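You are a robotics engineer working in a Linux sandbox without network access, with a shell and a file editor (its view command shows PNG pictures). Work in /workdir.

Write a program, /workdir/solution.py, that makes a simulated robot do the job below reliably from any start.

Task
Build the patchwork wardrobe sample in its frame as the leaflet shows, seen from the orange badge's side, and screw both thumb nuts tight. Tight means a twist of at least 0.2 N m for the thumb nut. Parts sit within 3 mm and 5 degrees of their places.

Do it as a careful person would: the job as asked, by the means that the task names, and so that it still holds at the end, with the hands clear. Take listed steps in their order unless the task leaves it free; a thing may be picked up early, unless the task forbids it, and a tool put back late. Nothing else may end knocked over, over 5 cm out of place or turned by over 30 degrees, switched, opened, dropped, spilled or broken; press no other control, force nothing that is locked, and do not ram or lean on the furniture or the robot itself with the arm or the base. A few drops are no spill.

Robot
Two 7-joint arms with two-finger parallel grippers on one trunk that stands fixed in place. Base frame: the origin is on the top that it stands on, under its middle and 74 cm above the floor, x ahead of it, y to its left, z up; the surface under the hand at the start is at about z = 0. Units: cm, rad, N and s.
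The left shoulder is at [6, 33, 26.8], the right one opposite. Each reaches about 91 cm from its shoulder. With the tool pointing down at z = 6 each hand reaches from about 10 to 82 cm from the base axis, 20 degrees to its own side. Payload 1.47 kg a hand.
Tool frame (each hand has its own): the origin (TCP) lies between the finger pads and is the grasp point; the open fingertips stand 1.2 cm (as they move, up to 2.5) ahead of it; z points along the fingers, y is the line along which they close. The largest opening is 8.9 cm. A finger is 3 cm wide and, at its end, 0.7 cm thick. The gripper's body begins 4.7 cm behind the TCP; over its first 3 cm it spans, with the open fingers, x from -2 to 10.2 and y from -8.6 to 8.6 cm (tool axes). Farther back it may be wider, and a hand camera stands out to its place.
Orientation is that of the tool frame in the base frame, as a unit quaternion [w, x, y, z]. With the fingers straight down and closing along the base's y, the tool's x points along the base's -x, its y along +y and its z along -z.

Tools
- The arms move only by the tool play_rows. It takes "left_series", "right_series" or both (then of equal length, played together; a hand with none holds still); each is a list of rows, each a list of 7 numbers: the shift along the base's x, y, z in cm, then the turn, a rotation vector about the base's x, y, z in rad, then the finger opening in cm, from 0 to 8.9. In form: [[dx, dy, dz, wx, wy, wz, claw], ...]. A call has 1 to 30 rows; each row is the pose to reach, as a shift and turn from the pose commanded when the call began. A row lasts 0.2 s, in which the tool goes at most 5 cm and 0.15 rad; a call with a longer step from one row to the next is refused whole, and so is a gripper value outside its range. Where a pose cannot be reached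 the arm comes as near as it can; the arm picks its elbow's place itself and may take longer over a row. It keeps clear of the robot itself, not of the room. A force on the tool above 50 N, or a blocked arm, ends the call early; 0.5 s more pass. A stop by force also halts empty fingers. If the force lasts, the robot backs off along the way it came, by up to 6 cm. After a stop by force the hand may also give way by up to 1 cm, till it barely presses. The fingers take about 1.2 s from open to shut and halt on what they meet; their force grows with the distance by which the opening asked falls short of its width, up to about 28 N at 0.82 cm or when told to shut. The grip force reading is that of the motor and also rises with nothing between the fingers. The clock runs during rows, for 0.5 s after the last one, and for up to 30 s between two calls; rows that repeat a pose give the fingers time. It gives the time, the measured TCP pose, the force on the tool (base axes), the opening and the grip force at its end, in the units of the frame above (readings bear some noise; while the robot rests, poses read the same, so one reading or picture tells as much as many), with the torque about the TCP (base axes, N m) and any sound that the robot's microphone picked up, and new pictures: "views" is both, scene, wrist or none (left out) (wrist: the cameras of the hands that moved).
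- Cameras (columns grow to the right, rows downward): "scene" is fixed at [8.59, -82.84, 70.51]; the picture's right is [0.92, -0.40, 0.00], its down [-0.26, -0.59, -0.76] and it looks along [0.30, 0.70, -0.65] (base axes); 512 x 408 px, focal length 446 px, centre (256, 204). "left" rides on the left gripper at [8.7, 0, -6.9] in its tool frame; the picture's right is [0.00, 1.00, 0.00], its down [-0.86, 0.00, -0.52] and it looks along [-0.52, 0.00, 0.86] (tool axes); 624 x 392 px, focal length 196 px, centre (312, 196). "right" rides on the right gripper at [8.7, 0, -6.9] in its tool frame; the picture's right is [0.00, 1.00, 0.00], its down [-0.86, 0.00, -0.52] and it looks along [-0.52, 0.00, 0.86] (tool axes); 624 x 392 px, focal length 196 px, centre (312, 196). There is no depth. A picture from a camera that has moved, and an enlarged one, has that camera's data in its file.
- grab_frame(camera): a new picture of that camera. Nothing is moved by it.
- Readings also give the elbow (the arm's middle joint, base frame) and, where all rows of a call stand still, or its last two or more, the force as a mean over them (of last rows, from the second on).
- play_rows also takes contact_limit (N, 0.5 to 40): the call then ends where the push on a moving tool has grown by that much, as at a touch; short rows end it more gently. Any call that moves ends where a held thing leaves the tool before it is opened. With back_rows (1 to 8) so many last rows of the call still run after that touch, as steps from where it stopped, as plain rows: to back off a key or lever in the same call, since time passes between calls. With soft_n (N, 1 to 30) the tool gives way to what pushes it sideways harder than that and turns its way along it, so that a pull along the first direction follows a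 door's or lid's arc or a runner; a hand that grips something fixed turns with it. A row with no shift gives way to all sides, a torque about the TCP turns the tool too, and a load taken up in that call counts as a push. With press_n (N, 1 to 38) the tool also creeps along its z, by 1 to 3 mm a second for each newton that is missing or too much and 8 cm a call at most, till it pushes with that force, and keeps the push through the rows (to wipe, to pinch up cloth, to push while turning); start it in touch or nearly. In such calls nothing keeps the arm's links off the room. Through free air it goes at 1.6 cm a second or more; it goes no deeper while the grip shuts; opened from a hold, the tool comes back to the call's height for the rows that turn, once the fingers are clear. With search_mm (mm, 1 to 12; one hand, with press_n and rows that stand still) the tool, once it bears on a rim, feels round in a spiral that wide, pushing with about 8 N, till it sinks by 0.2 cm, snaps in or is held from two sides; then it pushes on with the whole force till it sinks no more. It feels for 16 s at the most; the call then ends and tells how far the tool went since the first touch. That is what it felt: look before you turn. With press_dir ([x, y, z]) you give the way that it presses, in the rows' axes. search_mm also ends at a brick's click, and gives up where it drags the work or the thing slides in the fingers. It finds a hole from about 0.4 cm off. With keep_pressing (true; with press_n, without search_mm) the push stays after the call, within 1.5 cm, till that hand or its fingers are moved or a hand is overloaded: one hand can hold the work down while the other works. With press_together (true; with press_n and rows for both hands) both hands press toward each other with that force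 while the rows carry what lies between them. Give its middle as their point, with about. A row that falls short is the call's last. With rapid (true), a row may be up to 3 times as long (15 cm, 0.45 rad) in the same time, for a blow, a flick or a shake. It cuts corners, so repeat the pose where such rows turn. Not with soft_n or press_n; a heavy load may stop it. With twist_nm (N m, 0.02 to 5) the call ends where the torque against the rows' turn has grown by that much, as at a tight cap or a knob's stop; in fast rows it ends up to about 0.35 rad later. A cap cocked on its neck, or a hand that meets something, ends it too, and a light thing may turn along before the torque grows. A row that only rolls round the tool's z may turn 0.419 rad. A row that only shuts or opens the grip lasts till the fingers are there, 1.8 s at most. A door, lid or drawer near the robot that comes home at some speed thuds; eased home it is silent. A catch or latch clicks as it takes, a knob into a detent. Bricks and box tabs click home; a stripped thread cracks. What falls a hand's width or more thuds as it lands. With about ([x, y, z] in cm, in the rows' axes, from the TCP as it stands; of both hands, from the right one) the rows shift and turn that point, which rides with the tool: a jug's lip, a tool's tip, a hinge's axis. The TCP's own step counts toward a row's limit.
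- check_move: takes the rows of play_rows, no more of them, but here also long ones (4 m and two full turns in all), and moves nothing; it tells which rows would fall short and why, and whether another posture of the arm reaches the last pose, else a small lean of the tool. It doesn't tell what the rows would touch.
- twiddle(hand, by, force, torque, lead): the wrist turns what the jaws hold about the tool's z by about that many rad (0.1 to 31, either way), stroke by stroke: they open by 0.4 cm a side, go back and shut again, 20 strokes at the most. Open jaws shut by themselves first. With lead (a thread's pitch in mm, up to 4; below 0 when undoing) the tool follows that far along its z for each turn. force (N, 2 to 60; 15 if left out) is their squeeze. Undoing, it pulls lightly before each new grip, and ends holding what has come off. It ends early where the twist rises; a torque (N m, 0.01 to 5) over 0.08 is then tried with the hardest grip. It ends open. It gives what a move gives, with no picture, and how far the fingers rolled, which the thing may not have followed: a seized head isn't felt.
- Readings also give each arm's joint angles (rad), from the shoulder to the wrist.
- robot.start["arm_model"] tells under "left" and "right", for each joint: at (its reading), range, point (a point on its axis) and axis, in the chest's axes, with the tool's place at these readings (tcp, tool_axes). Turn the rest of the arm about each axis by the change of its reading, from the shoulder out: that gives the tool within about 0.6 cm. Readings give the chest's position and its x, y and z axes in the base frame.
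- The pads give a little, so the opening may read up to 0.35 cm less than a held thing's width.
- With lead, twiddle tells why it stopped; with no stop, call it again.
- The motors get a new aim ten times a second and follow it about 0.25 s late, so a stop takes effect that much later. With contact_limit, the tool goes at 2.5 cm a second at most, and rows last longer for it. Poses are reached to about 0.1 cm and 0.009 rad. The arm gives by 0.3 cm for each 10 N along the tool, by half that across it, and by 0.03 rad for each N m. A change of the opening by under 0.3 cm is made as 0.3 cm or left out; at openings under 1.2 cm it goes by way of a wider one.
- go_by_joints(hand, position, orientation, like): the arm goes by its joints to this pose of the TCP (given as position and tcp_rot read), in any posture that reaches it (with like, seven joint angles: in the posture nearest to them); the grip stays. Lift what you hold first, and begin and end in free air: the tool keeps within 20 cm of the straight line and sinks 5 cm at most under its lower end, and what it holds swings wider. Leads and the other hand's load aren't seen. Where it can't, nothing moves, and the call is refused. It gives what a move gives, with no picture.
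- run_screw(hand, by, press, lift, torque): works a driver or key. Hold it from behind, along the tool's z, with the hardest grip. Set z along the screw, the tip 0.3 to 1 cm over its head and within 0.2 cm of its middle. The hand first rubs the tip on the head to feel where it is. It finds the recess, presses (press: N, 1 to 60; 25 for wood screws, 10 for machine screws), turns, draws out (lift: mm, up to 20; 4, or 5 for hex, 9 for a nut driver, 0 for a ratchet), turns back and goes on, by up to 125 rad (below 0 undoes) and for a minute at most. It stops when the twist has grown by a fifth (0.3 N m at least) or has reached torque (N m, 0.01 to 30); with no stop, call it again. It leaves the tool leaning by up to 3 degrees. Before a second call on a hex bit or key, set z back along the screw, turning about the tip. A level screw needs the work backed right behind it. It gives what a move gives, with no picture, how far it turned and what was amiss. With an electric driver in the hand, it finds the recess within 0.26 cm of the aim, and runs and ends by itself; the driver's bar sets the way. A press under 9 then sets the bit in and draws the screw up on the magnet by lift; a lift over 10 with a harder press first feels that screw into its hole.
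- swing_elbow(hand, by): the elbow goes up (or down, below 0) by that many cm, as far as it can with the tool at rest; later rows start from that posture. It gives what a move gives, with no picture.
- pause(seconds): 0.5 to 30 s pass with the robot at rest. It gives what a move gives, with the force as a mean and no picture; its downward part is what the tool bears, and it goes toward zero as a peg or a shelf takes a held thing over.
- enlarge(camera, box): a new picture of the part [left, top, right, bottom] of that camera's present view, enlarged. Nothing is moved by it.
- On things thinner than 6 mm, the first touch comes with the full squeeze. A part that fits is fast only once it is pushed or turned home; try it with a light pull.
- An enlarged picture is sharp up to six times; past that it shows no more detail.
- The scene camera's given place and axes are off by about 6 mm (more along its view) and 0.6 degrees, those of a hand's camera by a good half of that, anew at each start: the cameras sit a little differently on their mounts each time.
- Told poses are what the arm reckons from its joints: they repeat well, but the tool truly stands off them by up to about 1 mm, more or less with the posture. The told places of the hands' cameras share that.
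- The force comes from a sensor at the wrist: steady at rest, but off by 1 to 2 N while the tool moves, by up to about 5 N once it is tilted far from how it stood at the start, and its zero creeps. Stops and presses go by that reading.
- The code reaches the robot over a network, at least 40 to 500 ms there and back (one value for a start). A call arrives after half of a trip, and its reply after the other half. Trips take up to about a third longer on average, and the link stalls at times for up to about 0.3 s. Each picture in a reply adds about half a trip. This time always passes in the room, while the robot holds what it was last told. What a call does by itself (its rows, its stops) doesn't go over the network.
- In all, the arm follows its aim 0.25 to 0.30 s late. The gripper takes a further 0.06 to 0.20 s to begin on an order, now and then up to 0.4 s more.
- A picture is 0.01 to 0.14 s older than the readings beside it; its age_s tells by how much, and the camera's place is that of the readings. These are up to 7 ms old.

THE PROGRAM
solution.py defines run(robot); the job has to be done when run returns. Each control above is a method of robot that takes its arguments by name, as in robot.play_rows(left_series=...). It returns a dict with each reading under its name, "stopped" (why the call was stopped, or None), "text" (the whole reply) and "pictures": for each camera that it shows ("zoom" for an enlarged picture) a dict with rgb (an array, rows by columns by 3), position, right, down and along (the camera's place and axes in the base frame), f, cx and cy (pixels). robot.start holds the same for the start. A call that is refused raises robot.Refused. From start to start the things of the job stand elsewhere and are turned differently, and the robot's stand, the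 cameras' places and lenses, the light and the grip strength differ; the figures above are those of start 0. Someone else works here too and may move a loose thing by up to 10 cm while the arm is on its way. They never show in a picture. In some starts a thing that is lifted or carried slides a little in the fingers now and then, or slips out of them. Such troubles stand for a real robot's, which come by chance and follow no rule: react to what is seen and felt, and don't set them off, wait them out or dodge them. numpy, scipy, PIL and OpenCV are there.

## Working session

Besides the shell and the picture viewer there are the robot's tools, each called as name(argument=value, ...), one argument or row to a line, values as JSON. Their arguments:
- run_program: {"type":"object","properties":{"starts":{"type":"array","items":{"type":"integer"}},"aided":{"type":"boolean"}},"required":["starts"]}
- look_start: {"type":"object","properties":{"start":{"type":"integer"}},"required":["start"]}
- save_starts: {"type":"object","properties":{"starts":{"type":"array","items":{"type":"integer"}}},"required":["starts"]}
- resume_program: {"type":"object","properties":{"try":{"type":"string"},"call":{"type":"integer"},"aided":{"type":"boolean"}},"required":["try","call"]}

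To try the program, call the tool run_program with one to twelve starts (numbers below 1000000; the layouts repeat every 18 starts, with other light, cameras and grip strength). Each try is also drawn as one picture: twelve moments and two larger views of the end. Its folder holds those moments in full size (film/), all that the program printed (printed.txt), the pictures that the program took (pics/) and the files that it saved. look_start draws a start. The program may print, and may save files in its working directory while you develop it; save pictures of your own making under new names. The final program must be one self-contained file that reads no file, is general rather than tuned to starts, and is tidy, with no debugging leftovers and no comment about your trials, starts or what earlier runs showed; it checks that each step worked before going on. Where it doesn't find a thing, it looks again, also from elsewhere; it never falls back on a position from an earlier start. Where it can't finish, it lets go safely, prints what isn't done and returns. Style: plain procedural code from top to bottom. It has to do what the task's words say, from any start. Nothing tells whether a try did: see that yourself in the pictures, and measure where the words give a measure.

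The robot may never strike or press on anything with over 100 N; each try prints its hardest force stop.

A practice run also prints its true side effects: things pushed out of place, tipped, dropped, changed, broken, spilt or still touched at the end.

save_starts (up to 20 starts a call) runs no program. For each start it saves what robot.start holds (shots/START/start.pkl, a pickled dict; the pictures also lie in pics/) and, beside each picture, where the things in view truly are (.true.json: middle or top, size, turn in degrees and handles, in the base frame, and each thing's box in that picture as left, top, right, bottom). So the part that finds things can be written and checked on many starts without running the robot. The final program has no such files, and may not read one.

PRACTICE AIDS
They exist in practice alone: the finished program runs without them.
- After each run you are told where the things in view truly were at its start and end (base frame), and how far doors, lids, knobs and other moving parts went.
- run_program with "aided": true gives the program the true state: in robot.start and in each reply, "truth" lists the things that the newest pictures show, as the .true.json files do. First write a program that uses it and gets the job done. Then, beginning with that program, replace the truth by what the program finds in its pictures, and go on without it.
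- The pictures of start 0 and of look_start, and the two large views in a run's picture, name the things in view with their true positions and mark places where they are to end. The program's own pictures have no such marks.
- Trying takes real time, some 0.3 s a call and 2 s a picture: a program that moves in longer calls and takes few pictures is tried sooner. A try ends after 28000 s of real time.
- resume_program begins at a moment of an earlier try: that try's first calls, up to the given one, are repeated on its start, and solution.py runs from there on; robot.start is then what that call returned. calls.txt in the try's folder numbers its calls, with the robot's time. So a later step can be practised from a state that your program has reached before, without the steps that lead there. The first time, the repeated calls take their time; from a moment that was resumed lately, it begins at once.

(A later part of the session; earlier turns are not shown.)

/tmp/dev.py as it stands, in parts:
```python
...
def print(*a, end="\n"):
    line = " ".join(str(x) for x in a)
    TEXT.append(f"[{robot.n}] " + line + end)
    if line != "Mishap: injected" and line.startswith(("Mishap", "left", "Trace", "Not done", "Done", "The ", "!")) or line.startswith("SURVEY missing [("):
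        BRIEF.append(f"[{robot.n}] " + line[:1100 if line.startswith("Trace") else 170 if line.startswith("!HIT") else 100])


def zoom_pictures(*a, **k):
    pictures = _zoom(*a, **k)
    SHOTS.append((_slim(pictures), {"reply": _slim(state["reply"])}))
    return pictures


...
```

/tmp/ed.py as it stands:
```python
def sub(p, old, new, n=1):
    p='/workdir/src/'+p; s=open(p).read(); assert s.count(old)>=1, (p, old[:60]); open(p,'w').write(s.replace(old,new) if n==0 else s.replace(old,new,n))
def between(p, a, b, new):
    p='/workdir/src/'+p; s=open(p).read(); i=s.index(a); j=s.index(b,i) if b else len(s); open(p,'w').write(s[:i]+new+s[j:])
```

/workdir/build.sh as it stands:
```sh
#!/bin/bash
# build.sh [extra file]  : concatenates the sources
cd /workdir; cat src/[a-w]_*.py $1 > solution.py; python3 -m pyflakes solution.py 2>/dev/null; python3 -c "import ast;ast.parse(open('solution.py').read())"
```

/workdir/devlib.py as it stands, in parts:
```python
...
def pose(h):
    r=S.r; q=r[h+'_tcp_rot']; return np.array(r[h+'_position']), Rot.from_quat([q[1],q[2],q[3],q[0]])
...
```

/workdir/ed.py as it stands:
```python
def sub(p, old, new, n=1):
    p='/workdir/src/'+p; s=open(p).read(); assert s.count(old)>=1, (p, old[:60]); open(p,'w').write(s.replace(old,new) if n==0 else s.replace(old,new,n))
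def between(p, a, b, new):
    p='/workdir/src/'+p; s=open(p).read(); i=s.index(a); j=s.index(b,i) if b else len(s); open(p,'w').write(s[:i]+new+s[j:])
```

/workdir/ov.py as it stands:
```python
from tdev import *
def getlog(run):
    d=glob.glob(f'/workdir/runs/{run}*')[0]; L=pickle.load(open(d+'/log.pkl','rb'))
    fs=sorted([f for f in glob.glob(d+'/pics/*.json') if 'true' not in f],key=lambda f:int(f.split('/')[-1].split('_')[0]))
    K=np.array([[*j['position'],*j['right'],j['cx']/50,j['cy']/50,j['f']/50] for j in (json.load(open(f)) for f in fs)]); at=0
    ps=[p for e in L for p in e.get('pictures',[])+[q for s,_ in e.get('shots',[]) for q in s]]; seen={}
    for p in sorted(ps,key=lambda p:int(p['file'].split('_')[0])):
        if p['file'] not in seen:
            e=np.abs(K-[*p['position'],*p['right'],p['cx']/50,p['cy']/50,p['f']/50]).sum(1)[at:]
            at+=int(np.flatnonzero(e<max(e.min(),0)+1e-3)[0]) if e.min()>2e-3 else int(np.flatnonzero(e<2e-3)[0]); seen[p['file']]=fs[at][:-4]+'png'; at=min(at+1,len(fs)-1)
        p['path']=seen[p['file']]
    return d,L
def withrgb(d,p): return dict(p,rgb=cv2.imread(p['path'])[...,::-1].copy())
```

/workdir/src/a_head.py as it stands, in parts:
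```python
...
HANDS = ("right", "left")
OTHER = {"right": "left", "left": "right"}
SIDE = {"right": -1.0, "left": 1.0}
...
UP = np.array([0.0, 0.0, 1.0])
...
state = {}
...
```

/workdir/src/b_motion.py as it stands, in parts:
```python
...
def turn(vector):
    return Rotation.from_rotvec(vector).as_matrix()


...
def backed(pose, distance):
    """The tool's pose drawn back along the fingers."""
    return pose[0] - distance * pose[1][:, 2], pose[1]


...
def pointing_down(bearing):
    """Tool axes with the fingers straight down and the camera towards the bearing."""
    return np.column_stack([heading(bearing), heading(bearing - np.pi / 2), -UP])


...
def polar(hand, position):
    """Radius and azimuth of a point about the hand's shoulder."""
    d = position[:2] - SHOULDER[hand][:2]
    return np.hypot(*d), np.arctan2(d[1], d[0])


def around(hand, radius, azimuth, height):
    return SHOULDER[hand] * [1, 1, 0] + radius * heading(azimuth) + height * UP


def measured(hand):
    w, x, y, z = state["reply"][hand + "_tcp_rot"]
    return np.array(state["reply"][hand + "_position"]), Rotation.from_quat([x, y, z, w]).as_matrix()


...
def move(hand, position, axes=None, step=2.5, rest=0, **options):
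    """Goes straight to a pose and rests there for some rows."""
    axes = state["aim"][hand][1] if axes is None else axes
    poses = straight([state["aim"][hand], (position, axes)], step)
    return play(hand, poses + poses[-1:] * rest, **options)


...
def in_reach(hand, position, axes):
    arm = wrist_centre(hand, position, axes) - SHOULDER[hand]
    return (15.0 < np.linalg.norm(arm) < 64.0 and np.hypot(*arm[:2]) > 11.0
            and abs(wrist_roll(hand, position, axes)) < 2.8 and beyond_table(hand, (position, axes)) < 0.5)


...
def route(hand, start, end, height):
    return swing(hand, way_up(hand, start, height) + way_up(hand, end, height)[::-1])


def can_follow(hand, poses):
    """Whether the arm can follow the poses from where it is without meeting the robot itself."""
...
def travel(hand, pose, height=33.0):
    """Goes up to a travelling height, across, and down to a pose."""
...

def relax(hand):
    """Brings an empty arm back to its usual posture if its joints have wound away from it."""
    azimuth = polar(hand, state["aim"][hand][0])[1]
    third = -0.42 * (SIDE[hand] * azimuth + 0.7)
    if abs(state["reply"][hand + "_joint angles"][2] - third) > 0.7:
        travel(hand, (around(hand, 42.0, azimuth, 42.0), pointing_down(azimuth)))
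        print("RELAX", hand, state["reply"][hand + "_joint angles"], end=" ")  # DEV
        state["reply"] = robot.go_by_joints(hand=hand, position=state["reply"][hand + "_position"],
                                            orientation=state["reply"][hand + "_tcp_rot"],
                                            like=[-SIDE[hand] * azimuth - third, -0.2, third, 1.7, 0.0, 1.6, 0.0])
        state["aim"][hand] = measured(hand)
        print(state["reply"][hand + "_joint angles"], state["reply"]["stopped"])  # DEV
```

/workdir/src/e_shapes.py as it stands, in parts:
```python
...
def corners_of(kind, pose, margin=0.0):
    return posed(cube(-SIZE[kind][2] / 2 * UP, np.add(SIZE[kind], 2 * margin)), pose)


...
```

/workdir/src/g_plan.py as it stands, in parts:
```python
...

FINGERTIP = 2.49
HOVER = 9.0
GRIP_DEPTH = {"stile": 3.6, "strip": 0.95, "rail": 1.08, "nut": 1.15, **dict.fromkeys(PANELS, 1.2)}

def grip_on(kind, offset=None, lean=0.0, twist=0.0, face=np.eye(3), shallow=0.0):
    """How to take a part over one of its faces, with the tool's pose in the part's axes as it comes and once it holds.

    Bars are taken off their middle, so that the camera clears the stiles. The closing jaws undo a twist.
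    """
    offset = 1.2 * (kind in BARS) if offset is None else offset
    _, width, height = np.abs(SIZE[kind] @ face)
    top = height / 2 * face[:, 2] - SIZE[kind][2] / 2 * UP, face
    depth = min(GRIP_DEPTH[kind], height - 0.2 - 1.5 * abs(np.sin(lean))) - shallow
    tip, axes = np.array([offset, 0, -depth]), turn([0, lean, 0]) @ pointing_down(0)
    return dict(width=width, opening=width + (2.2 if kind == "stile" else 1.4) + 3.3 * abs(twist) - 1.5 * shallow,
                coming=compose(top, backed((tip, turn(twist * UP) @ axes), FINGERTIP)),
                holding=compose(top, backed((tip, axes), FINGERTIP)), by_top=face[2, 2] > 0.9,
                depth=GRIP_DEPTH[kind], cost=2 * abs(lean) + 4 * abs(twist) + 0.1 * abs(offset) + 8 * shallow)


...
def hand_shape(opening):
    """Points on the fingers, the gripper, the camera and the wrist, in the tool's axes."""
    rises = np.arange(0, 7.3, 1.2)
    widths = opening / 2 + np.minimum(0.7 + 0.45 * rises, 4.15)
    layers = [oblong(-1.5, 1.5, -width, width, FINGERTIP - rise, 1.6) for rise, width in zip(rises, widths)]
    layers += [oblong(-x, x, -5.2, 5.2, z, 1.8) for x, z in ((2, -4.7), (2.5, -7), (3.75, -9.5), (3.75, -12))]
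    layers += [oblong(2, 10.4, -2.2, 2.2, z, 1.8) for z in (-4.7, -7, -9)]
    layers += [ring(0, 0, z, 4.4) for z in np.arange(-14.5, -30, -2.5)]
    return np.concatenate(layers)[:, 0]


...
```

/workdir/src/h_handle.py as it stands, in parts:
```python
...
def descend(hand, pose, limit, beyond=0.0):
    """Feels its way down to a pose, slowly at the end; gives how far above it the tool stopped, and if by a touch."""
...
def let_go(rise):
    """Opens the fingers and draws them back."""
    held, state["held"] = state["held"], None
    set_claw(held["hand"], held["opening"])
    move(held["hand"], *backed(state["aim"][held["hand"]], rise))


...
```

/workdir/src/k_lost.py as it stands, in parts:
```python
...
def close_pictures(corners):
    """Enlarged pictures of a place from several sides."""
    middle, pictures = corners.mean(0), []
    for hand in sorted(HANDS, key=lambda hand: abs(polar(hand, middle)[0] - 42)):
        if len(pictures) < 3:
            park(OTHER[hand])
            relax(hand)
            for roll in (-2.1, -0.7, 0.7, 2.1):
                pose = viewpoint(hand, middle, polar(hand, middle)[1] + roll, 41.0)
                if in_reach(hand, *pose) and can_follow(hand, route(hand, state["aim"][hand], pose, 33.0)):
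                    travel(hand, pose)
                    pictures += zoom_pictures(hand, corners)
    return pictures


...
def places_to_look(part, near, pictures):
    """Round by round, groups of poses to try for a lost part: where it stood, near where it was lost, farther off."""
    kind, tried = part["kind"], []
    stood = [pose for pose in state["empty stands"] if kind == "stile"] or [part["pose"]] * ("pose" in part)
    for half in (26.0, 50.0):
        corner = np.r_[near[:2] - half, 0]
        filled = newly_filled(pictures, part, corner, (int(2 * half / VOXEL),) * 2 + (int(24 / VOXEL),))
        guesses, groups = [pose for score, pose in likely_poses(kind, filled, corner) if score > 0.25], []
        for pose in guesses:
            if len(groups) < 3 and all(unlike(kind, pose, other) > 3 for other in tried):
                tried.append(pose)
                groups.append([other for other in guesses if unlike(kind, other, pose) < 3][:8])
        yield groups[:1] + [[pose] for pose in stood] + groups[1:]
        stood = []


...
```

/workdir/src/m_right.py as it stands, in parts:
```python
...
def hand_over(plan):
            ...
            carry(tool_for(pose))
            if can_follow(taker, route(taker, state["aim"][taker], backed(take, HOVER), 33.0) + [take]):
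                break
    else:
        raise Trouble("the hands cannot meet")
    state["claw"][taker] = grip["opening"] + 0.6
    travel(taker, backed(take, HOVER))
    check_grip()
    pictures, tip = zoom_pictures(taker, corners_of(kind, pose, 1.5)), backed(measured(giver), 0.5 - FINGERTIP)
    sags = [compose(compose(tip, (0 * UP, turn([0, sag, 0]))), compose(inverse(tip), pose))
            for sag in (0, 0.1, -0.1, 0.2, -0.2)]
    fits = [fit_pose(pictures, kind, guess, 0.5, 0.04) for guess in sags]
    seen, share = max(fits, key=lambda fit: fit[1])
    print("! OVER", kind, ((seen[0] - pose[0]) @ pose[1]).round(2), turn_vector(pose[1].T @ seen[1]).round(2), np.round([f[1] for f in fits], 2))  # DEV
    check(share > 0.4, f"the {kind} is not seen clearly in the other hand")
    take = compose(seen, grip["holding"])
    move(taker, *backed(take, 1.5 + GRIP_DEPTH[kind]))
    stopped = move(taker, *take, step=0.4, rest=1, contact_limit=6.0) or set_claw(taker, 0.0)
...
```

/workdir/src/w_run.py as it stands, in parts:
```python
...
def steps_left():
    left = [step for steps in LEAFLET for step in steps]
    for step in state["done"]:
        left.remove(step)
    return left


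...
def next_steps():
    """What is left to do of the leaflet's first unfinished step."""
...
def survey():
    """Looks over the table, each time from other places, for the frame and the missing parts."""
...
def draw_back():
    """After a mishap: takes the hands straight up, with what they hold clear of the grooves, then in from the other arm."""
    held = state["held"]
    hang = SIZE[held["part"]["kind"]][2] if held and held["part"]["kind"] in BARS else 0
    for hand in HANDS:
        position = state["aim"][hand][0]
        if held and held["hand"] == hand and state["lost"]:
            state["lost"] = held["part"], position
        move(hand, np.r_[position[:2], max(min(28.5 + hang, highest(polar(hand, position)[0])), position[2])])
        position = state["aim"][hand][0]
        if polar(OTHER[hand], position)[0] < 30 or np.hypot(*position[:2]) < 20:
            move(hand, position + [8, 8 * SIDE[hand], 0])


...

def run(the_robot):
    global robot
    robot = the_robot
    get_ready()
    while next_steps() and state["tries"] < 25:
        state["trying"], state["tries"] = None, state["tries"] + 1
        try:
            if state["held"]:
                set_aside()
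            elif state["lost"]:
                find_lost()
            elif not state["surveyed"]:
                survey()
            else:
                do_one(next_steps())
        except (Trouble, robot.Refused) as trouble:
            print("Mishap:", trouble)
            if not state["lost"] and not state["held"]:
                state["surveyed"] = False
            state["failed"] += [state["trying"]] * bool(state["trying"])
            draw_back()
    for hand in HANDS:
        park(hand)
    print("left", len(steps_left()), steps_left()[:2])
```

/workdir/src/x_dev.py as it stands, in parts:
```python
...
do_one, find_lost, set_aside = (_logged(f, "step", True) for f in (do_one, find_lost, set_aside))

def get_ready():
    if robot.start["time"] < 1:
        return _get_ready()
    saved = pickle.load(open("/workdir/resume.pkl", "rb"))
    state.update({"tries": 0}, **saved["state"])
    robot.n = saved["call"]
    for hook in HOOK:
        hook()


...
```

```bash
cd /workdir; cat src/d_edges.py src/e_shapes.py; ls runs | tail -20
```

```text
# ---------------------------------------------------------------- fitting outlines to pictures

FINE = [(0.25, 0.1), (0, 0.09)]    # the last rounds of a fit


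def strokes(corners, step):
    """An open line through the corners, cut into short strokes (n, 2, 3)."""
    pieces = []
    for a, b in zip(corners, corners[1:]):
        points = np.linspace(a, b, int(np.ceil(np.linalg.norm(np.subtract(b, a)) / step)) + 1)
        pieces.append(np.stack([points[:-1], points[1:]], 1))
    return np.concatenate(pieces)


def oblong(x0, x1, y0, y1, z, step):
    """Strokes round a level face, anticlockwise from above; reversed, they go round a hole."""
    x0, x1, y0, y1 = *sorted((x0, x1)), *sorted((y0, y1))
    return strokes([[x0, y0, z], [x1, y0, z], [x1, y1, z], [x0, y1, z], [x0, y0, z]], step)


def ring(x, y, z, radius):
    """Twelve strokes that touch a level circle, anticlockwise from above."""
    corners = [[x, y, z] + radius / np.cos(np.pi / 12) * heading(a) for a in np.linspace(0, 2 * np.pi, 13)]
    return strokes(corners, np.pi * radius)


def placed(shape, position, angle):
    return shape @ turn(angle * UP).T + position


def sample(image, pixels):
    flat = (pixels.reshape(len(pixels), -1, 2) - 0.5).astype(np.float32)
    values = cv2.remap(image, flat[..., 0], flat[..., 1], cv2.INTER_LINEAR, borderMode=cv2.BORDER_REPLICATE)
    return values.reshape(*pixels.shape[:-1], -1)


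def in_view(picture, pixels, margin=3):
    return ((pixels > margin) & (pixels < np.array(picture["rgb"].shape[1::-1]) - margin)).all(-1)


def find_edges(picture, ends, search, reach, bright):
    """The edge point near each stroke (in pixels), after the common shift that suits them all.

    With bright, only edges count that are brighter on the stroke's inner side.
    """
    middle, along = ends.mean(1), ends[:, 1] - ends[:, 0]
    normal = along[:, ::-1] * [1, -1] / np.maximum(np.linalg.norm(along, axis=1, keepdims=True), 1e-6)
    half = int(2 * (1.42 * search + reach)) + 3
    offsets = np.arange(-half - 1, half + 2) / 2
    grid = (middle[:, None, None] + offsets[:, None, None] * normal[:, None, None]
            + np.linspace(-0.35, 0.35, 5)[:, None] * along[:, None, None])
    profile = sample(cv2.GaussianBlur(picture["rgb"].astype(np.float32), (0, 0), 0.7), grid).mean(2)
    slope, offsets = profile[:, 2:] - profile[:, :-2], offsets[1:-1]
    strength = np.maximum(1.7 * slope[..., 0], 0) if bright else np.linalg.norm(slope, axis=2)
    peak = (strength == ndimage.maximum_filter1d(strength, 3)) & (strength > 4)
    peak[:, [0, -1]] = False
    worth = peak * strength / (strength + 12)
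    expected = np.zeros(len(ends))
    if search:
        steps = np.linspace(-search, search, 2 * int(min(1.5 * search / reach + 3, 20)) + 1)
        shifts = np.stack(np.meshgrid(steps, steps), -1).reshape(-1, 2)
        spread = ndimage.gaussian_filter1d(worth, reach)
        score = np.take_along_axis(spread, np.rint(2 * normal @ shifts.T).astype(int) + half, 1).sum(0)
        expected = normal @ shifts[np.argmax(score * (1 - 0.05 * (shifts ** 2).sum(1) / search ** 2))]
    worth *= np.maximum(1 - ((offsets - expected[:, None]) / (reach + 0.3)) ** 2, 0)
    hit = np.flatnonzero(worth.max(1) > 0)
    k = worth[hit].argmax(1)
    before, top, after = (strength[hit, k + i] for i in (-1, 0, 1))
    offset = offsets[k] + 0.25 * (before - after) / (before - 2 * top + after - 1e-6)
    return hit, middle[hit] + offset[:, None] * normal[hit], normal[hit]


def fit_outline(pictures, outline, guess, spread, rounds, bright=False, mount=None):
    """Finds the figures for which outline(figures, picture) lies on the pictures' edges.

    Each round gives how far (cm) to search and how far a single edge may be off. Gives the
    figures and the share of the strokes in view that lie on an edge.
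    """
    def pixels(figures, picture, chosen=slice(None)):
        return project(picture, outline(figures, picture)[chosen], mount and mount(figures, picture))

    def misses(figures):
        return np.concatenate([((pixels(figures, picture, chosen).mean(1) - point) * normal).sum(1) / noise
                               for picture, chosen, point, normal, noise in found] + [[]])

    def costs(figures):
        miss = misses(figures)
        return np.r_[np.sign(miss) * np.sqrt(np.log1p(miss ** 2)), (figures - guess) / spread]

    figures = guess = np.array(guess, float)
    for search, reach in rounds:
        found, total = [], 0
        for picture in pictures:
            ends = pixels(figures, picture)
            shown = np.flatnonzero(in_view(picture, ends).all(1))
            if len(shown) > 3:
                distance = np.linalg.norm(outline(figures, picture)[shown].mean(1) - picture["position"], axis=1)
                scale = picture["f"] / np.median(distance)
                hit, point, normal = find_edges(picture, ends[shown], search * scale, max(reach * scale, 1.2), bright)
                found.append((picture, shown[hit], point, normal, np.hypot(0.3, 0.3 * (search + reach) * scale)))
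                total += len(shown)
        figures = least_squares(costs, figures, x_scale=spread, max_nfev=25, ftol=1e-5).x
    return figures, (np.abs(misses(figures)) < 2).sum() / max(total, 1)


def frame_base():
    """The badge, the bottom rail and its two sockets."""
    sockets = [oblong(-0.52, 0.52, y - 0.79, y + 0.79, SILL, 0.6)[:, ::-1] for y in (-BAY_PITCH / 2, BAY_PITCH / 2)]
    rail = [strokes([[1.2 * s, -16 * s, SILL], [1.2 * s, 16 * s, SILL]], 1.5) for s in (-1, 1)]
    return np.concatenate([oblong(-4, -2, -7, 7, 1.7, 1.0), *rail, *sockets])


def upright_top(web, flanges):
    """The top of a stile or post, whose web and flanges span these ranges of y."""
    lips = [oblong(0.75 * s, 0.93 * s, *flanges, 0, 0.4) for s in (-1, 1)]
    return np.concatenate([oblong(-0.56, 0.56, *web, 0, 0.4), *lips])


def post_top(side):
    return upright_top((-0.4 * side, 0.8 * side), (-side, 0.8 * side)) + [0, 1.5 * BAY_PITCH * side, POST_TOP]


def part_top(kind):
    """What a camera at its x end sees of a part from above."""
    length, width, height = SIZE[kind]
    if kind == "stile":
        return upright_top((-0.4, 0.4), (-1, 1))
    if kind == "nut":
        return np.concatenate([ring(0, 0, 0, 0.52), ring(0, 0, 0, 0.32)[:, ::-1]])
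    x, y = np.array([length, width]) / 2 - BEVEL * (kind in BARS)
    sides = [strokes([[-x, s * y, 0], [x, s * y, 0]], 1.0) for s in (-1, 1)]
    ends = [strokes([[s * x, -0.8 * y, 0], [s * x, 0.8 * y, 0]], 0.12) for s in (-1, 1)]
    if kind == "rail":
        return np.concatenate(sides + [ring(s * BAY_PITCH / 2, 0, 0, 0.435) for s in (-1, 1)])
    return np.concatenate([*sides, *ends, ends[1] + [BEVEL, 0, BEVEL - height]])


def part_in_hand(kind):
    """What the hand's camera sees of a part that it holds."""
    length, width, height = SIZE[kind]
    if kind == "stile":
        half = np.concatenate([strokes([[0.95, 1, 0], [0.95, 1, -16.4]], 1.2),
                               strokes([[0.95, 0.8, -16.4], [0.95, 0.98, -16.4]], 0.06),
                               strokes([[0.5, 0, -18.5], [0.5, 0.6, -18.5]], 0.15),
                               strokes([[0.5, 0.75, -17.9], [0.5, 0.75, -18.3]], 0.2),
                               strokes([[0, 0.3, 0.1], [0, 0.3, 0.8]], 0.25),
                               *(strokes([[x, 0.4, 0], [x, 0.95, 0]], 0.2) for x in (0.95, 0.75, -0.75, -0.95))])
        return np.concatenate([half, half * [1, -1, 1]])
    if kind in PANELS:
        x, y = length / 2 - BEVEL, width / 2 - BEVEL / 2
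        corners = [strokes([[x, s * y, 0], [x, s * y, -height]], 1.0) for s in (-1, 1)]
        return np.concatenate([part_top(kind), *corners])
    return part_top(kind)


def box_edges(middle, size, eye):
    """Strokes along those edges of a box that show from the eye."""
    lines, half = [], np.array(size) / 2
    for axis in np.eye(3):
        u, v = np.roll(axis, 1), np.roll(axis, 2)
        for one, other in ((u, v), (u, -v), (-u, v), (-u, -v)):
            point = middle + (one + other) * (half - BEVEL / 2)
            if max((eye - point) @ one, (eye - point) @ other) > 0:
                lines.append(strokes([point - axis * half, point + axis * half], min(1.0, axis @ half / 2)))
    return np.concatenate(lines)


def part_seen_from(kind, eye):
    """What shows of a part from any side; the eye is given in the part's axes."""
    length, width, height = SIZE[kind]
    if kind == "stile":
        groove = [strokes([[x, np.sign(eye[1]), 0], [x, np.sign(eye[1]), -16.4]], 1.0) for x in (-0.75, 0.75)]
        return np.concatenate([box_edges(-8.2 * UP, (length, width, 16.4), eye), *groove * int(abs(eye[1]) > 4),
                               box_edges(-17.5 * UP, (1.0, 1.5, 2.2), eye), box_edges(0.5 * UP, (0.5, 0.5, 1.0), eye)])
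    if kind == "nut":
        rims = [ring(0, 0, z, 1.25) for z in (0, -1.15)]
        rims = [rim[(eye[:2] @ rim[:, 0, :2].T > 0) | shown] for rim, shown in zip(rims, (eye[2] > 0, eye[2] < -1.15))]
        level, hub = (0, 0.52) if eye[2] > 0 else (-height, 0.8)
        return np.concatenate(rims + [ring(0, 0, level, hub), ring(0, 0, level, 0.32)] * int(abs(eye[2]) > 5))
    return box_edges(-height / 2 * UP, SIZE[kind], eye)


def corners_of(kind, pose, margin=0.0):
    return posed(cube(-SIZE[kind][2] / 2 * UP, np.add(SIZE[kind], 2 * margin)), pose)


def with_axes(kind, pose, axes):
    """A part's pose with other axes, but the same middle."""
    return pose[0] + SIZE[kind][2] / 2 * (axes - pose[1])[:, 2], axes


026_start73
026_start76
026_start78
027_start79
027_start81
027_start85
027_start89
028_start90
028_start91
028_start96
028_start99
029_start63
030_start63
031_start103
031_start94
031_start97
032_start107
032_start108
032_start109
032_start114
```

```bash
cd /workdir; grep -n "Mishap\|SHORT\|SEARCH\|INJECT\|PLAN" runs/032_start114/dev.txt | cut -c1-420 | tail -42 | head -24; tail -5 runs/032_start114/calls.txt | cut -c1-300
```

```text
471:[2254] Mishap: the left hand did not get to [ 5. 75. 38.]: the arm fell short
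472:[2258] SHORT [  7.19 -14.99  34.13] [0.41, 0.021, 1.147, 1.705, -0.017, 1.433, -0.616] ['left hand out of reach, approached as far as the arm can: row 1 (row 1: the arm would meet the other arm; short by 3.8 cm and 0.087 rad)']
473:[2258] Mishap: the left hand did not get to [ 5. 75. 38.]: the arm fell short
474:[2262] SHORT [  7.19 -14.99  34.13] [0.41, 0.021, 1.147, 1.705, -0.017, 1.433, -0.616] ['left hand out of reach, approached as far as the arm can: row 1 (row 1: the arm would meet the other arm; short by 3.8 cm and 0.087 rad)']
475:[2262] Mishap: the left hand did not get to [ 5. 75. 38.]: the arm fell short
476:[2266] SHORT [  7.19 -14.99  34.13] [0.41, 0.021, 1.147, 1.705, -0.017, 1.433, -0.616] ['left hand out of reach, approached as far as the arm can: row 1 (row 1: the arm would meet the other arm; short by 3.8 cm and 0.087 rad)']
477:[2266] Mishap: the left hand did not get to [ 5. 75. 38.]: the arm fell short
478:[2270] SHORT [  7.19 -14.99  34.13] [0.41, 0.021, 1.147, 1.705, -0.017, 1.433, -0.616] ['left hand out of reach, approached as far as the arm can: row 1 (row 1: the arm would meet the other arm; short by 3.8 cm and 0.087 rad)']
479:[2270] Mishap: the left hand did not get to [ 5. 75. 38.]: the arm fell short
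480:[2274] SHORT [  7.19 -14.99  34.13] [0.41, 0.021, 1.147, 1.705, -0.017, 1.433, -0.616] ['left hand out of reach, approached as far as the arm can: row 1 (row 1: the arm would meet the other arm; short by 3.8 cm and 0.087 rad)']
481:[2274] Mishap: the left hand did not get to [ 5. 75. 38.]: the arm fell short
482:[2278] SHORT [  7.19 -14.99  34.13] [0.41, 0.021, 1.147, 1.705, -0.017, 1.433, -0.616] ['left hand out of reach, approached as far as the arm can: row 1 (row 1: the arm would meet the other arm; short by 3.8 cm and 0.087 rad)']
483:[2278] Mishap: the left hand did not get to [ 5. 75. 38.]: the arm fell short
484:[2282] SHORT [  7.19 -14.99  34.13] [0.41, 0.021, 1.147, 1.705, -0.017, 1.433, -0.616] ['left hand out of reach, approached as far as the arm can: row 1 (row 1: the arm would meet the other arm; short by 3.8 cm and 0.087 rad)']
485:[2282] Mishap: the left hand did not get to [ 5. 75. 38.]: the arm fell short
486:[2286] SHORT [  7.19 -14.99  34.13] [0.41, 0.021, 1.147, 1.705, -0.017, 1.433, -0.616] ['left hand out of reach, approached as far as the arm can: row 1 (row 1: the arm would meet the other arm; short by 3.8 cm and 0.087 rad)']
487:[2286] Mishap: the left hand did not get to [ 5. 75. 38.]: the arm fell short
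488:[2290] SHORT [  7.19 -14.99  34.13] [0.41, 0.021, 1.147, 1.705, -0.017, 1.433, -0.616] ['left hand out of reach, approached as far as the arm can: row 1 (row 1: the arm would meet the other arm; short by 3.8 cm and 0.087 rad)']
489:[2290] Mishap: the left hand did not get to [ 5. 75. 38.]: the arm fell short
490:[2294] SHORT [  7.19 -14.99  34.13] [0.41, 0.021, 1.147, 1.705, -0.017, 1.433, -0.616] ['left hand out of reach, approached as far as the arm can: row 1 (row 1: the arm would meet the other arm; short by 3.8 cm and 0.087 rad)']
491:[2294] Mishap: the left hand did not get to [ 5. 75. 38.]: the arm fell short
492:[2298] SHORT [  7.19 -14.99  34.13] [0.41, 0.021, 1.147, 1.705, -0.017, 1.433, -0.616] ['left hand out of reach, approached as far as the arm can: row 1 (row 1: the arm would meet the other arm; short by 3.8 cm and 0.087 rad)']
493:[2298] Mishap: the left hand did not get to [ 5. 75. 38.]: the arm fell short
494:[2302] SHORT [  7.19 -14.99  34.13] [0.41, 0.021, 1.147, 1.705, -0.017, 1.433, -0.616] ['left hand out of reach, approached as far as the arm can: row 1 (row 1: the arm would meet the other arm; short by 3.8 cm and 0.087 rad)']
2334 3296.0 s play_rows
2335 3296.8 s play_rows
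2336 3297.5 s play_rows
2337 3298.3 s play_rows
2338 3299.1 s play_rows
```

```bash
cd /workdir; grep -n "Mishap\|SHORT\|SEARCH\|INJECT\|PLAN" runs/032_start114/dev.txt | cut -c1-330 | awk -F'[][]' '$2<2250' | tail -12; python3 - <<'E'
import re
L=open('/workdir/runs/032_start114/calls.txt').read().split('\n')
print(L[2195:2200])
E
```

```text
427:[1986] ! SEARCH low [19.7 18.5  0.5] [-0. -1.  0.] 0.79
432:[1991] !PLAN ('low', 'brown', -1) right [21.  18.9  0.5] 1.0 hand_over 2896.6
433:[1994] SHORT [20.74 14.87 19.24] [0.398, 0.22, 0.932, 1.977, -0.206, 1.038, -0.443] ['right hand out of reach, approached as far as the arm can: row 4 (row 4: the arm would meet the other arm; short by 0.4 cm and 0.0 rad)']
434:[1994] Mishap: the right hand did not get to [21. 15. 12.]: the arm fell short
442:[2063] !PLAN ('low', 'brown', -1) left [21.  18.9  0.5] 1.4 hand_over 2981.9
451:[2094] PLAN ('low', 'brown', -1) right [23.   5.   2.8] 1.1 set_in 3043.6
456:[2104] !INJECT low [29. -5. 33.]
457:[2104] Mishap: injected
460:[2173] SHORT [  7.35 -15.08  34.07] [-0.211, -0.454, 1.445, 1.684, 0.45, 1.525, -0.965] ['left hand out of reach, approached as far as the arm can: row 1 (row 1: the arm would meet the other arm; short by 3.6 cm and 0.087 rad)']
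461:[2173] Mishap: the left hand did not get to [ 5. 75. 38.]: the arm fell short
466:[2246] SHORT [  6.97 -15.16  34.13] [0.419, 0.037, 1.152, 1.698, -0.031, 1.433, -0.6] ['left hand out of reach, approached as far as the arm can: row 1 (row 1: the arm would meet the other arm; short by 3.7 cm and 0.087 rad)']
467:[2246] Mishap: the left hand did not get to [ 5. 75. 38.]: the arm fell short
['2196 3169.7 s enlarge', '2197 3169.8 s enlarge', '2198 3172.2 s play_rows', '2199 3172.3 s enlarge', '2200 3172.4 s enlarge']
```

```bash
cd /workdir; cat > /tmp/e.py <<'E'
import sys; sys.path.insert(0,'/workdir')
from ed import *
sub('k_lost.py','''    stood = [pose for pose in state["empty stands"] if kind == "stile"] or [part["pose"]] * ("pose" in part)
''','''    stood = state["empty stands"] if kind == "stile" else [part["pose"]] if "pose" in part else []
''')
sub('k_lost.py','''                if in_reach(hand, *pose) and can_follow(hand, route(hand, state["aim"][hand], pose, 33.0)):
''','''                if (in_reach(hand, *pose) and polar(OTHER[hand], pose[0])[0] > 27
                        and can_follow(hand, route(hand, state["aim"][hand], pose, 33.0))):
''')
sub('g_plan.py','''FINGERTIP = 2.49
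''','''FINGERTIP = 2.49    # ahead of the TCP, with the fingers nearly shut
''')
sub('g_plan.py','''def grip_on(kind''','''def fingertip(gap):
    """How far the fingertips stand ahead of the TCP; they swing back as they open."""
    return np.sqrt(5.5 ** 2 - (max(gap, 1.0) / 2 - 0.9) ** 2) - 3.0


def grip_on(kind''')
sub('g_plan.py','''backed((tip, turn(twist * UP) @ axes), FINGERTIP)),''','''backed((tip, turn(twist * UP) @ axes), fingertip(width))),''')
sub('g_plan.py','''backed((tip, axes), FINGERTIP)), by_top''','''backed((tip, axes), fingertip(width))), by_top''')
sub('g_plan.py','''    rises = np.arange(0, 7.3, 1.2)
''','''    rises, tip = np.arange(0, 7.3, 1.2), fingertip(opening - 1.4)
''')
sub('g_plan.py','''width, FINGERTIP - rise, 1.6)''','''width, tip - rise, 1.6)''')
sub('m_right.py','''    pictures, tip = zoom_pictures(taker, corners_of(kind, pose, 1.5)), backed(measured(giver), 0.5 - FINGERTIP)
''','''    pictures = zoom_pictures(taker, corners_of(kind, pose, 1.5))
    tip = backed(measured(giver), 0.5 - fingertip(plan["width"]))
''')
E
python3 /tmp/e.py; cat mkresume.py; grep -n "go_by_joints" -r src | cut -c1-150
```

```text
# mkresume.py RUN [CALL]
from ov import *
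d,L=getlog(sys.argv[1]); S=[e for e in L if e['tag']=='step']
if len(sys.argv)<3: print([e['call'] for e in S])
else:
    e=[e for e in S if e['call']==int(sys.argv[2])][0]; st=e['state']
    if 'path' not in st['first pictures'][0]:
        st['first pictures']=[x for x in L if x['tag']=='find_parts'][0]['pictures']
    st['first pictures']=[withrgb(d,p) for p in st['first pictures']]
    pickle.dump(dict(call=e['call'],state=st),open('/workdir/resume.pkl','wb')); print(len(st['done']),'done')
src/b_motion.py:262:        state["reply"] = robot.go_by_joints(hand=hand, position=state["reply"][hand + "_position"],
```

```bash
cd /workdir; cat > /tmp/e.py <<'E'
import sys; sys.path.insert(0,'/workdir')
from ed import *
between('b_motion.py','def relax(hand):',None,'''def usual_joints(hand, azimuth):
    third = -0.42 * (SIDE[hand] * azimuth + 0.7)
    return [-SIDE[hand] * azimuth - third, -0.2, third, 1.7, 0.0, 1.6, 0.0]


def unwind(hand, azimuth):
    """Takes the arm by its joints into its usual posture, with the hand high over the table."""
    x, y, z, w = Rotation.from_matrix(pointing_down(azimuth)).as_quat().tolist()
    state["reply"] = robot.go_by_joints(hand=hand, position=around(hand, 42.0, azimuth, 42.0).tolist(),
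                                        orientation=[w, x, y, z], like=usual_joints(hand, float(azimuth)))
    state["aim"][hand] = measured(hand)
    print("UNWIND", hand, state["reply"][hand + "_joint angles"], state["reply"]["stopped"])  # DEV


def relax(hand):
    """Brings an empty arm back to its usual posture if its joints have wound away from it."""
    azimuth = polar(hand, state["aim"][hand][0])[1]
    if abs(state["reply"][hand + "_joint angles"][2] - usual_joints(hand, azimuth)[2]) > 0.7:
        travel(hand, (around(hand, 42.0, azimuth, 42.0), pointing_down(azimuth)))
        unwind(hand, azimuth)


''')
sub('w_run.py','''        if polar(OTHER[hand], position)[0] < 30 or np.hypot(*position[:2]) < 20:
            move(hand, position + [8, 8 * SIDE[hand], 0])
''','''        cramped = polar(OTHER[hand], position)[0] < 30 or np.hypot(*position[:2]) < 20
        if cramped and move(hand, position + [8, 8 * SIDE[hand], 0]) and not held:
            unwind(hand, -0.7 * SIDE[hand])
''')
between('w_run.py','def run(the_robot):',None,'''def carry_on():
    """Does the next thing that is due."""
    if state["held"]:
        set_aside()
    elif state["lost"]:
        find_lost()
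    elif not state["surveyed"]:
        survey()
    else:
        do_one(next_steps())


def let_down():
    """Lowers the held part until it bears on whatever is under it, and lets go."""
    hand = state["held"]["hand"]
    position, axes = state["aim"][hand]
    descend(hand, (np.r_[position[:2], FINGERTIP], axes), 4.0)
    let_go(HOVER)


def works(action, *arguments):
    """Tries an action and tells whether it went through."""
    try:
        action(*arguments)
    except (Trouble, robot.Refused, ValueError) as trouble:
        if isinstance(trouble, ValueError) and not isinstance(trouble, robot.Refused): print("Trace", traceback.format_exc()[-1000:])  # DEV
        print("Mishap:", trouble)
        return False
    return True


def run(the_robot):
    global robot
    robot = the_robot
    get_ready()
    while next_steps() and state["tries"] < MOST_TRIES + 3 * bool(state["held"]):
        state["trying"], state["tries"] = None, state["tries"] + 1
        if not works(carry_on):
            state["surveyed"] &= bool(state["lost"] or state["held"])
            state["failed"] += [state["trying"]] * bool(state["trying"])
            works(draw_back)
    if state["held"]:
        works(let_down)
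    for hand in HANDS:
        works(park, hand)
    left = [f"{colour} {kind} ({('middle', 'left', 'right')[side]})" for kind, colour, side in steps_left()]
    print("Not done: " + ", ".join(left) if left else "Done: the wardrobe is built and both nuts are tight.")

''')
sub('w_run.py','''def get_ready():''','''MOST_TRIES = 25    # of things done in a row without a further part going in


def get_ready():''')
E
python3 /tmp/e.py; tail -c 300 src/b_motion.py; head -c 200 src/c_camera.py; ./build.sh src/x_dev.py; python3 mkresume.py 032_start114 | cut -c1-700
```

```text
 its joints have wound away from it."""
    azimuth = polar(hand, state["aim"][hand][0])[1]
    if abs(state["reply"][hand + "_joint angles"][2] - usual_joints(hand, azimuth)[2]) > 0.7:
        travel(hand, (around(hand, 42.0, azimuth, 42.0), pointing_down(azimuth)))
        unwind(hand, azimuth)


# ---------------------------------------------------------------- cameras

def keep_picture(hand, picture):
    picture = dict(picture, hand=hand)
    picture["told"] = np.column_stack([picture["righ[97, 123, 152, 166, 168, 237, 250, 252, 320, 350, 367, 384, 386, 456, 485, 514, 530, 532, 602, 638, 667, 685, 687, 768, 782, 851, 877, 895, 897, 969, 987, 989, 1062, 1085, 1157, 1199, 1313, 1380, 1396, 1398, 1469, 1492, 1507, 1509, 1591, 1619, 1641, 1659, 1661, 1734, 1764, 1790, 1800, 1885, 1902, 1904, 1986, 2053, 2092, 2106, 2108, 2176, 2249, 2253, 2257, 2261, 2265, 2269, 2273, 2277, 2281, 2285, 2289, 2293, 2297, 2301, 2305, 2309, 2313, 2317, 2321, 2325, 2329, 2333]
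```

```bash
cd /workdir; python3 mkresume.py 032_start114 2253
```

```text
10 done
```

resume_program(
  try="032_start114",
  call=2253,
)

```text
start 114: the program ran to its end; ended at 4602 s after 657 calls; force stops 0; side effects: none; picture: runs/033_start114/film.png
truly, at the start (base frame, cm): grooved stile middle [35.0, 37.1, 10.6], turned -73.0 degrees; grooved stile middle [39.7, -48.5, 10.6], turned -65.0 degrees; tall panel middle [47.9, 25.3, 4.0], turned -76.0 degrees; trim strip middle [12.4, 23.0, 0.6], turned -125.0 degrees; medium panel middle [26.0, -34.9, 2.8], turned -87.0 degrees; trim strip middle [19.3, -14.5, 0.6], turned -159.0 degrees; low panel middle [32.3, -58.9, 1.4], turned -45.0 degrees; medium panel middle [43.2, 24.2, 2.8], turned -76.0 degrees; trim strip middle [10.3, -21.1, 0.6], turned 106.0 degrees; tall panel middle [35.6, -34.4, 4.0], turned -87.0 degrees; trim strip middle [58.3, 1.1, 0.6], turned 46.0 degrees; low panel middle [33.9, 21.9, 2.0], turned -76.0 degrees; medium panel middle [38.5, 23.0, 2.8], turned -76.0 degrees; trim strip middle [12.3, -3.9, 0.6], turned -21.0 degrees; low panel middle [29.2, 20.7, 2.0], turned -76.0 degrees; trim strip middle [52.5, -11.2, 0.6], turned -80.0 degrees
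truly, at the end (base frame, cm): grooved stile middle [40.5, 0.0, 11.6], turned -90.0 degrees; grooved stile middle [40.5, -11.9, 11.6], turned -90.0 degrees; tall panel middle [40.5, 6.0, 7.4], turned -90.0 degrees; trim strip middle [40.5, -17.9, 9.0], turned -90.0 degrees; medium panel middle [40.5, 6.0, 14.2], turned -90.0 degrees; trim strip middle [40.5, 6.0, 17.0], turned -90.0 degrees; low panel middle [40.5, 6.0, 19.0], turned -90.0 degrees; medium panel middle [40.5, -5.9, 6.2], turned -90.0 degrees; trim strip middle [40.5, -5.9, 17.0], turned 90.0 degrees; tall panel middle [40.6, -5.9, 13.0], turned -90.0 degrees; trim strip middle [40.5, -5.9, 9.0], turned 90.0 degrees; low panel middle [40.5, -5.9, 19.0], turned -90.0 degrees; medium panel middle [40.5, -17.9, 6.2], turned -90.0 degrees; trim strip middle [40.6, 6.0, 11.4], turned -90.0 degrees; low panel middle [40.5, -17.8, 11.0], turned -90.0 degrees; trim strip middle [40.5, -17.8, 13.0], turned 90.0 degrees
[2254] Mishap: the left hand did not get to [ 5. 75. 38.]: the arm fell short
[2334] ! SEARCH low [ 10.6 -10.    0.5] [ 0. -1.  0.] 0.86
[2337] !PLAN ('low', 'brown', -1) left [11.2 -8.7  0.5] 0.6 hand_over 3355.3
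[2352] ! OVER low [ 0.16 -0.04 -0.04] [-0.01  0.01  0.  ] [0.93 0.6  0.64 0.4  0.42]
[2424] Mishap: the right hand did not get to [23.  8. 12.]: stopped in row 4 (right hand): the held thing l
[2504] ! SEARCH strip [ 11.5 -15.    0.6] [-0. -0. -1.] 0.91
[2536] !PLAN ('strip', 'brass', 1) left [14.8 -0.6  0.5] 0.6 hand_over 3649.6
[2550] ! OVER strip [-0.02 -0.11  0.48] [ 0.02 -0.05 -0.  ] [0.95 0.64 0.62 0.47 0.44]
[2576] Mishap: the right hand did not get to [ 31. -17.  28.]: stopped in row 9 (right hand): the held thin
[2650] ! SEARCH strip [23.   2.5  0.6] [ 0. -0. -1.] 0.8
[2679] !PLAN ('strip', 'brass', -1) right [ 53.4 -11.1   0.5] 0.6 hand_over 3881.4
[2693] ! OVER strip [ 0.24 -0.07 -0.24] [ 0.02  0.04 -0.01] [0.95 0.35 0.56 0.32 0.44]
[2910] Done: the wardrobe is built and both nuts are tight.
```

```bash
cd /workdir; ./build.sh src/x_dev.py; grep -c "y_drill\|INJECT" solution.py; grep "UNWIND" runs/033_start114/dev.txt | head -3
```

```text
0
[2258] UNWIND left [0.654, -0.154, 0.04, 1.655, 0.009, 1.637, -0.007] None
[2491] UNWIND right [-0.637, -0.239, -0.806, 1.651, -0.175, 1.655, 0.155] None
[2863] UNWIND right [0.415, -0.154, -0.138, 1.653, -0.019, 1.639, 0.019] None
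```

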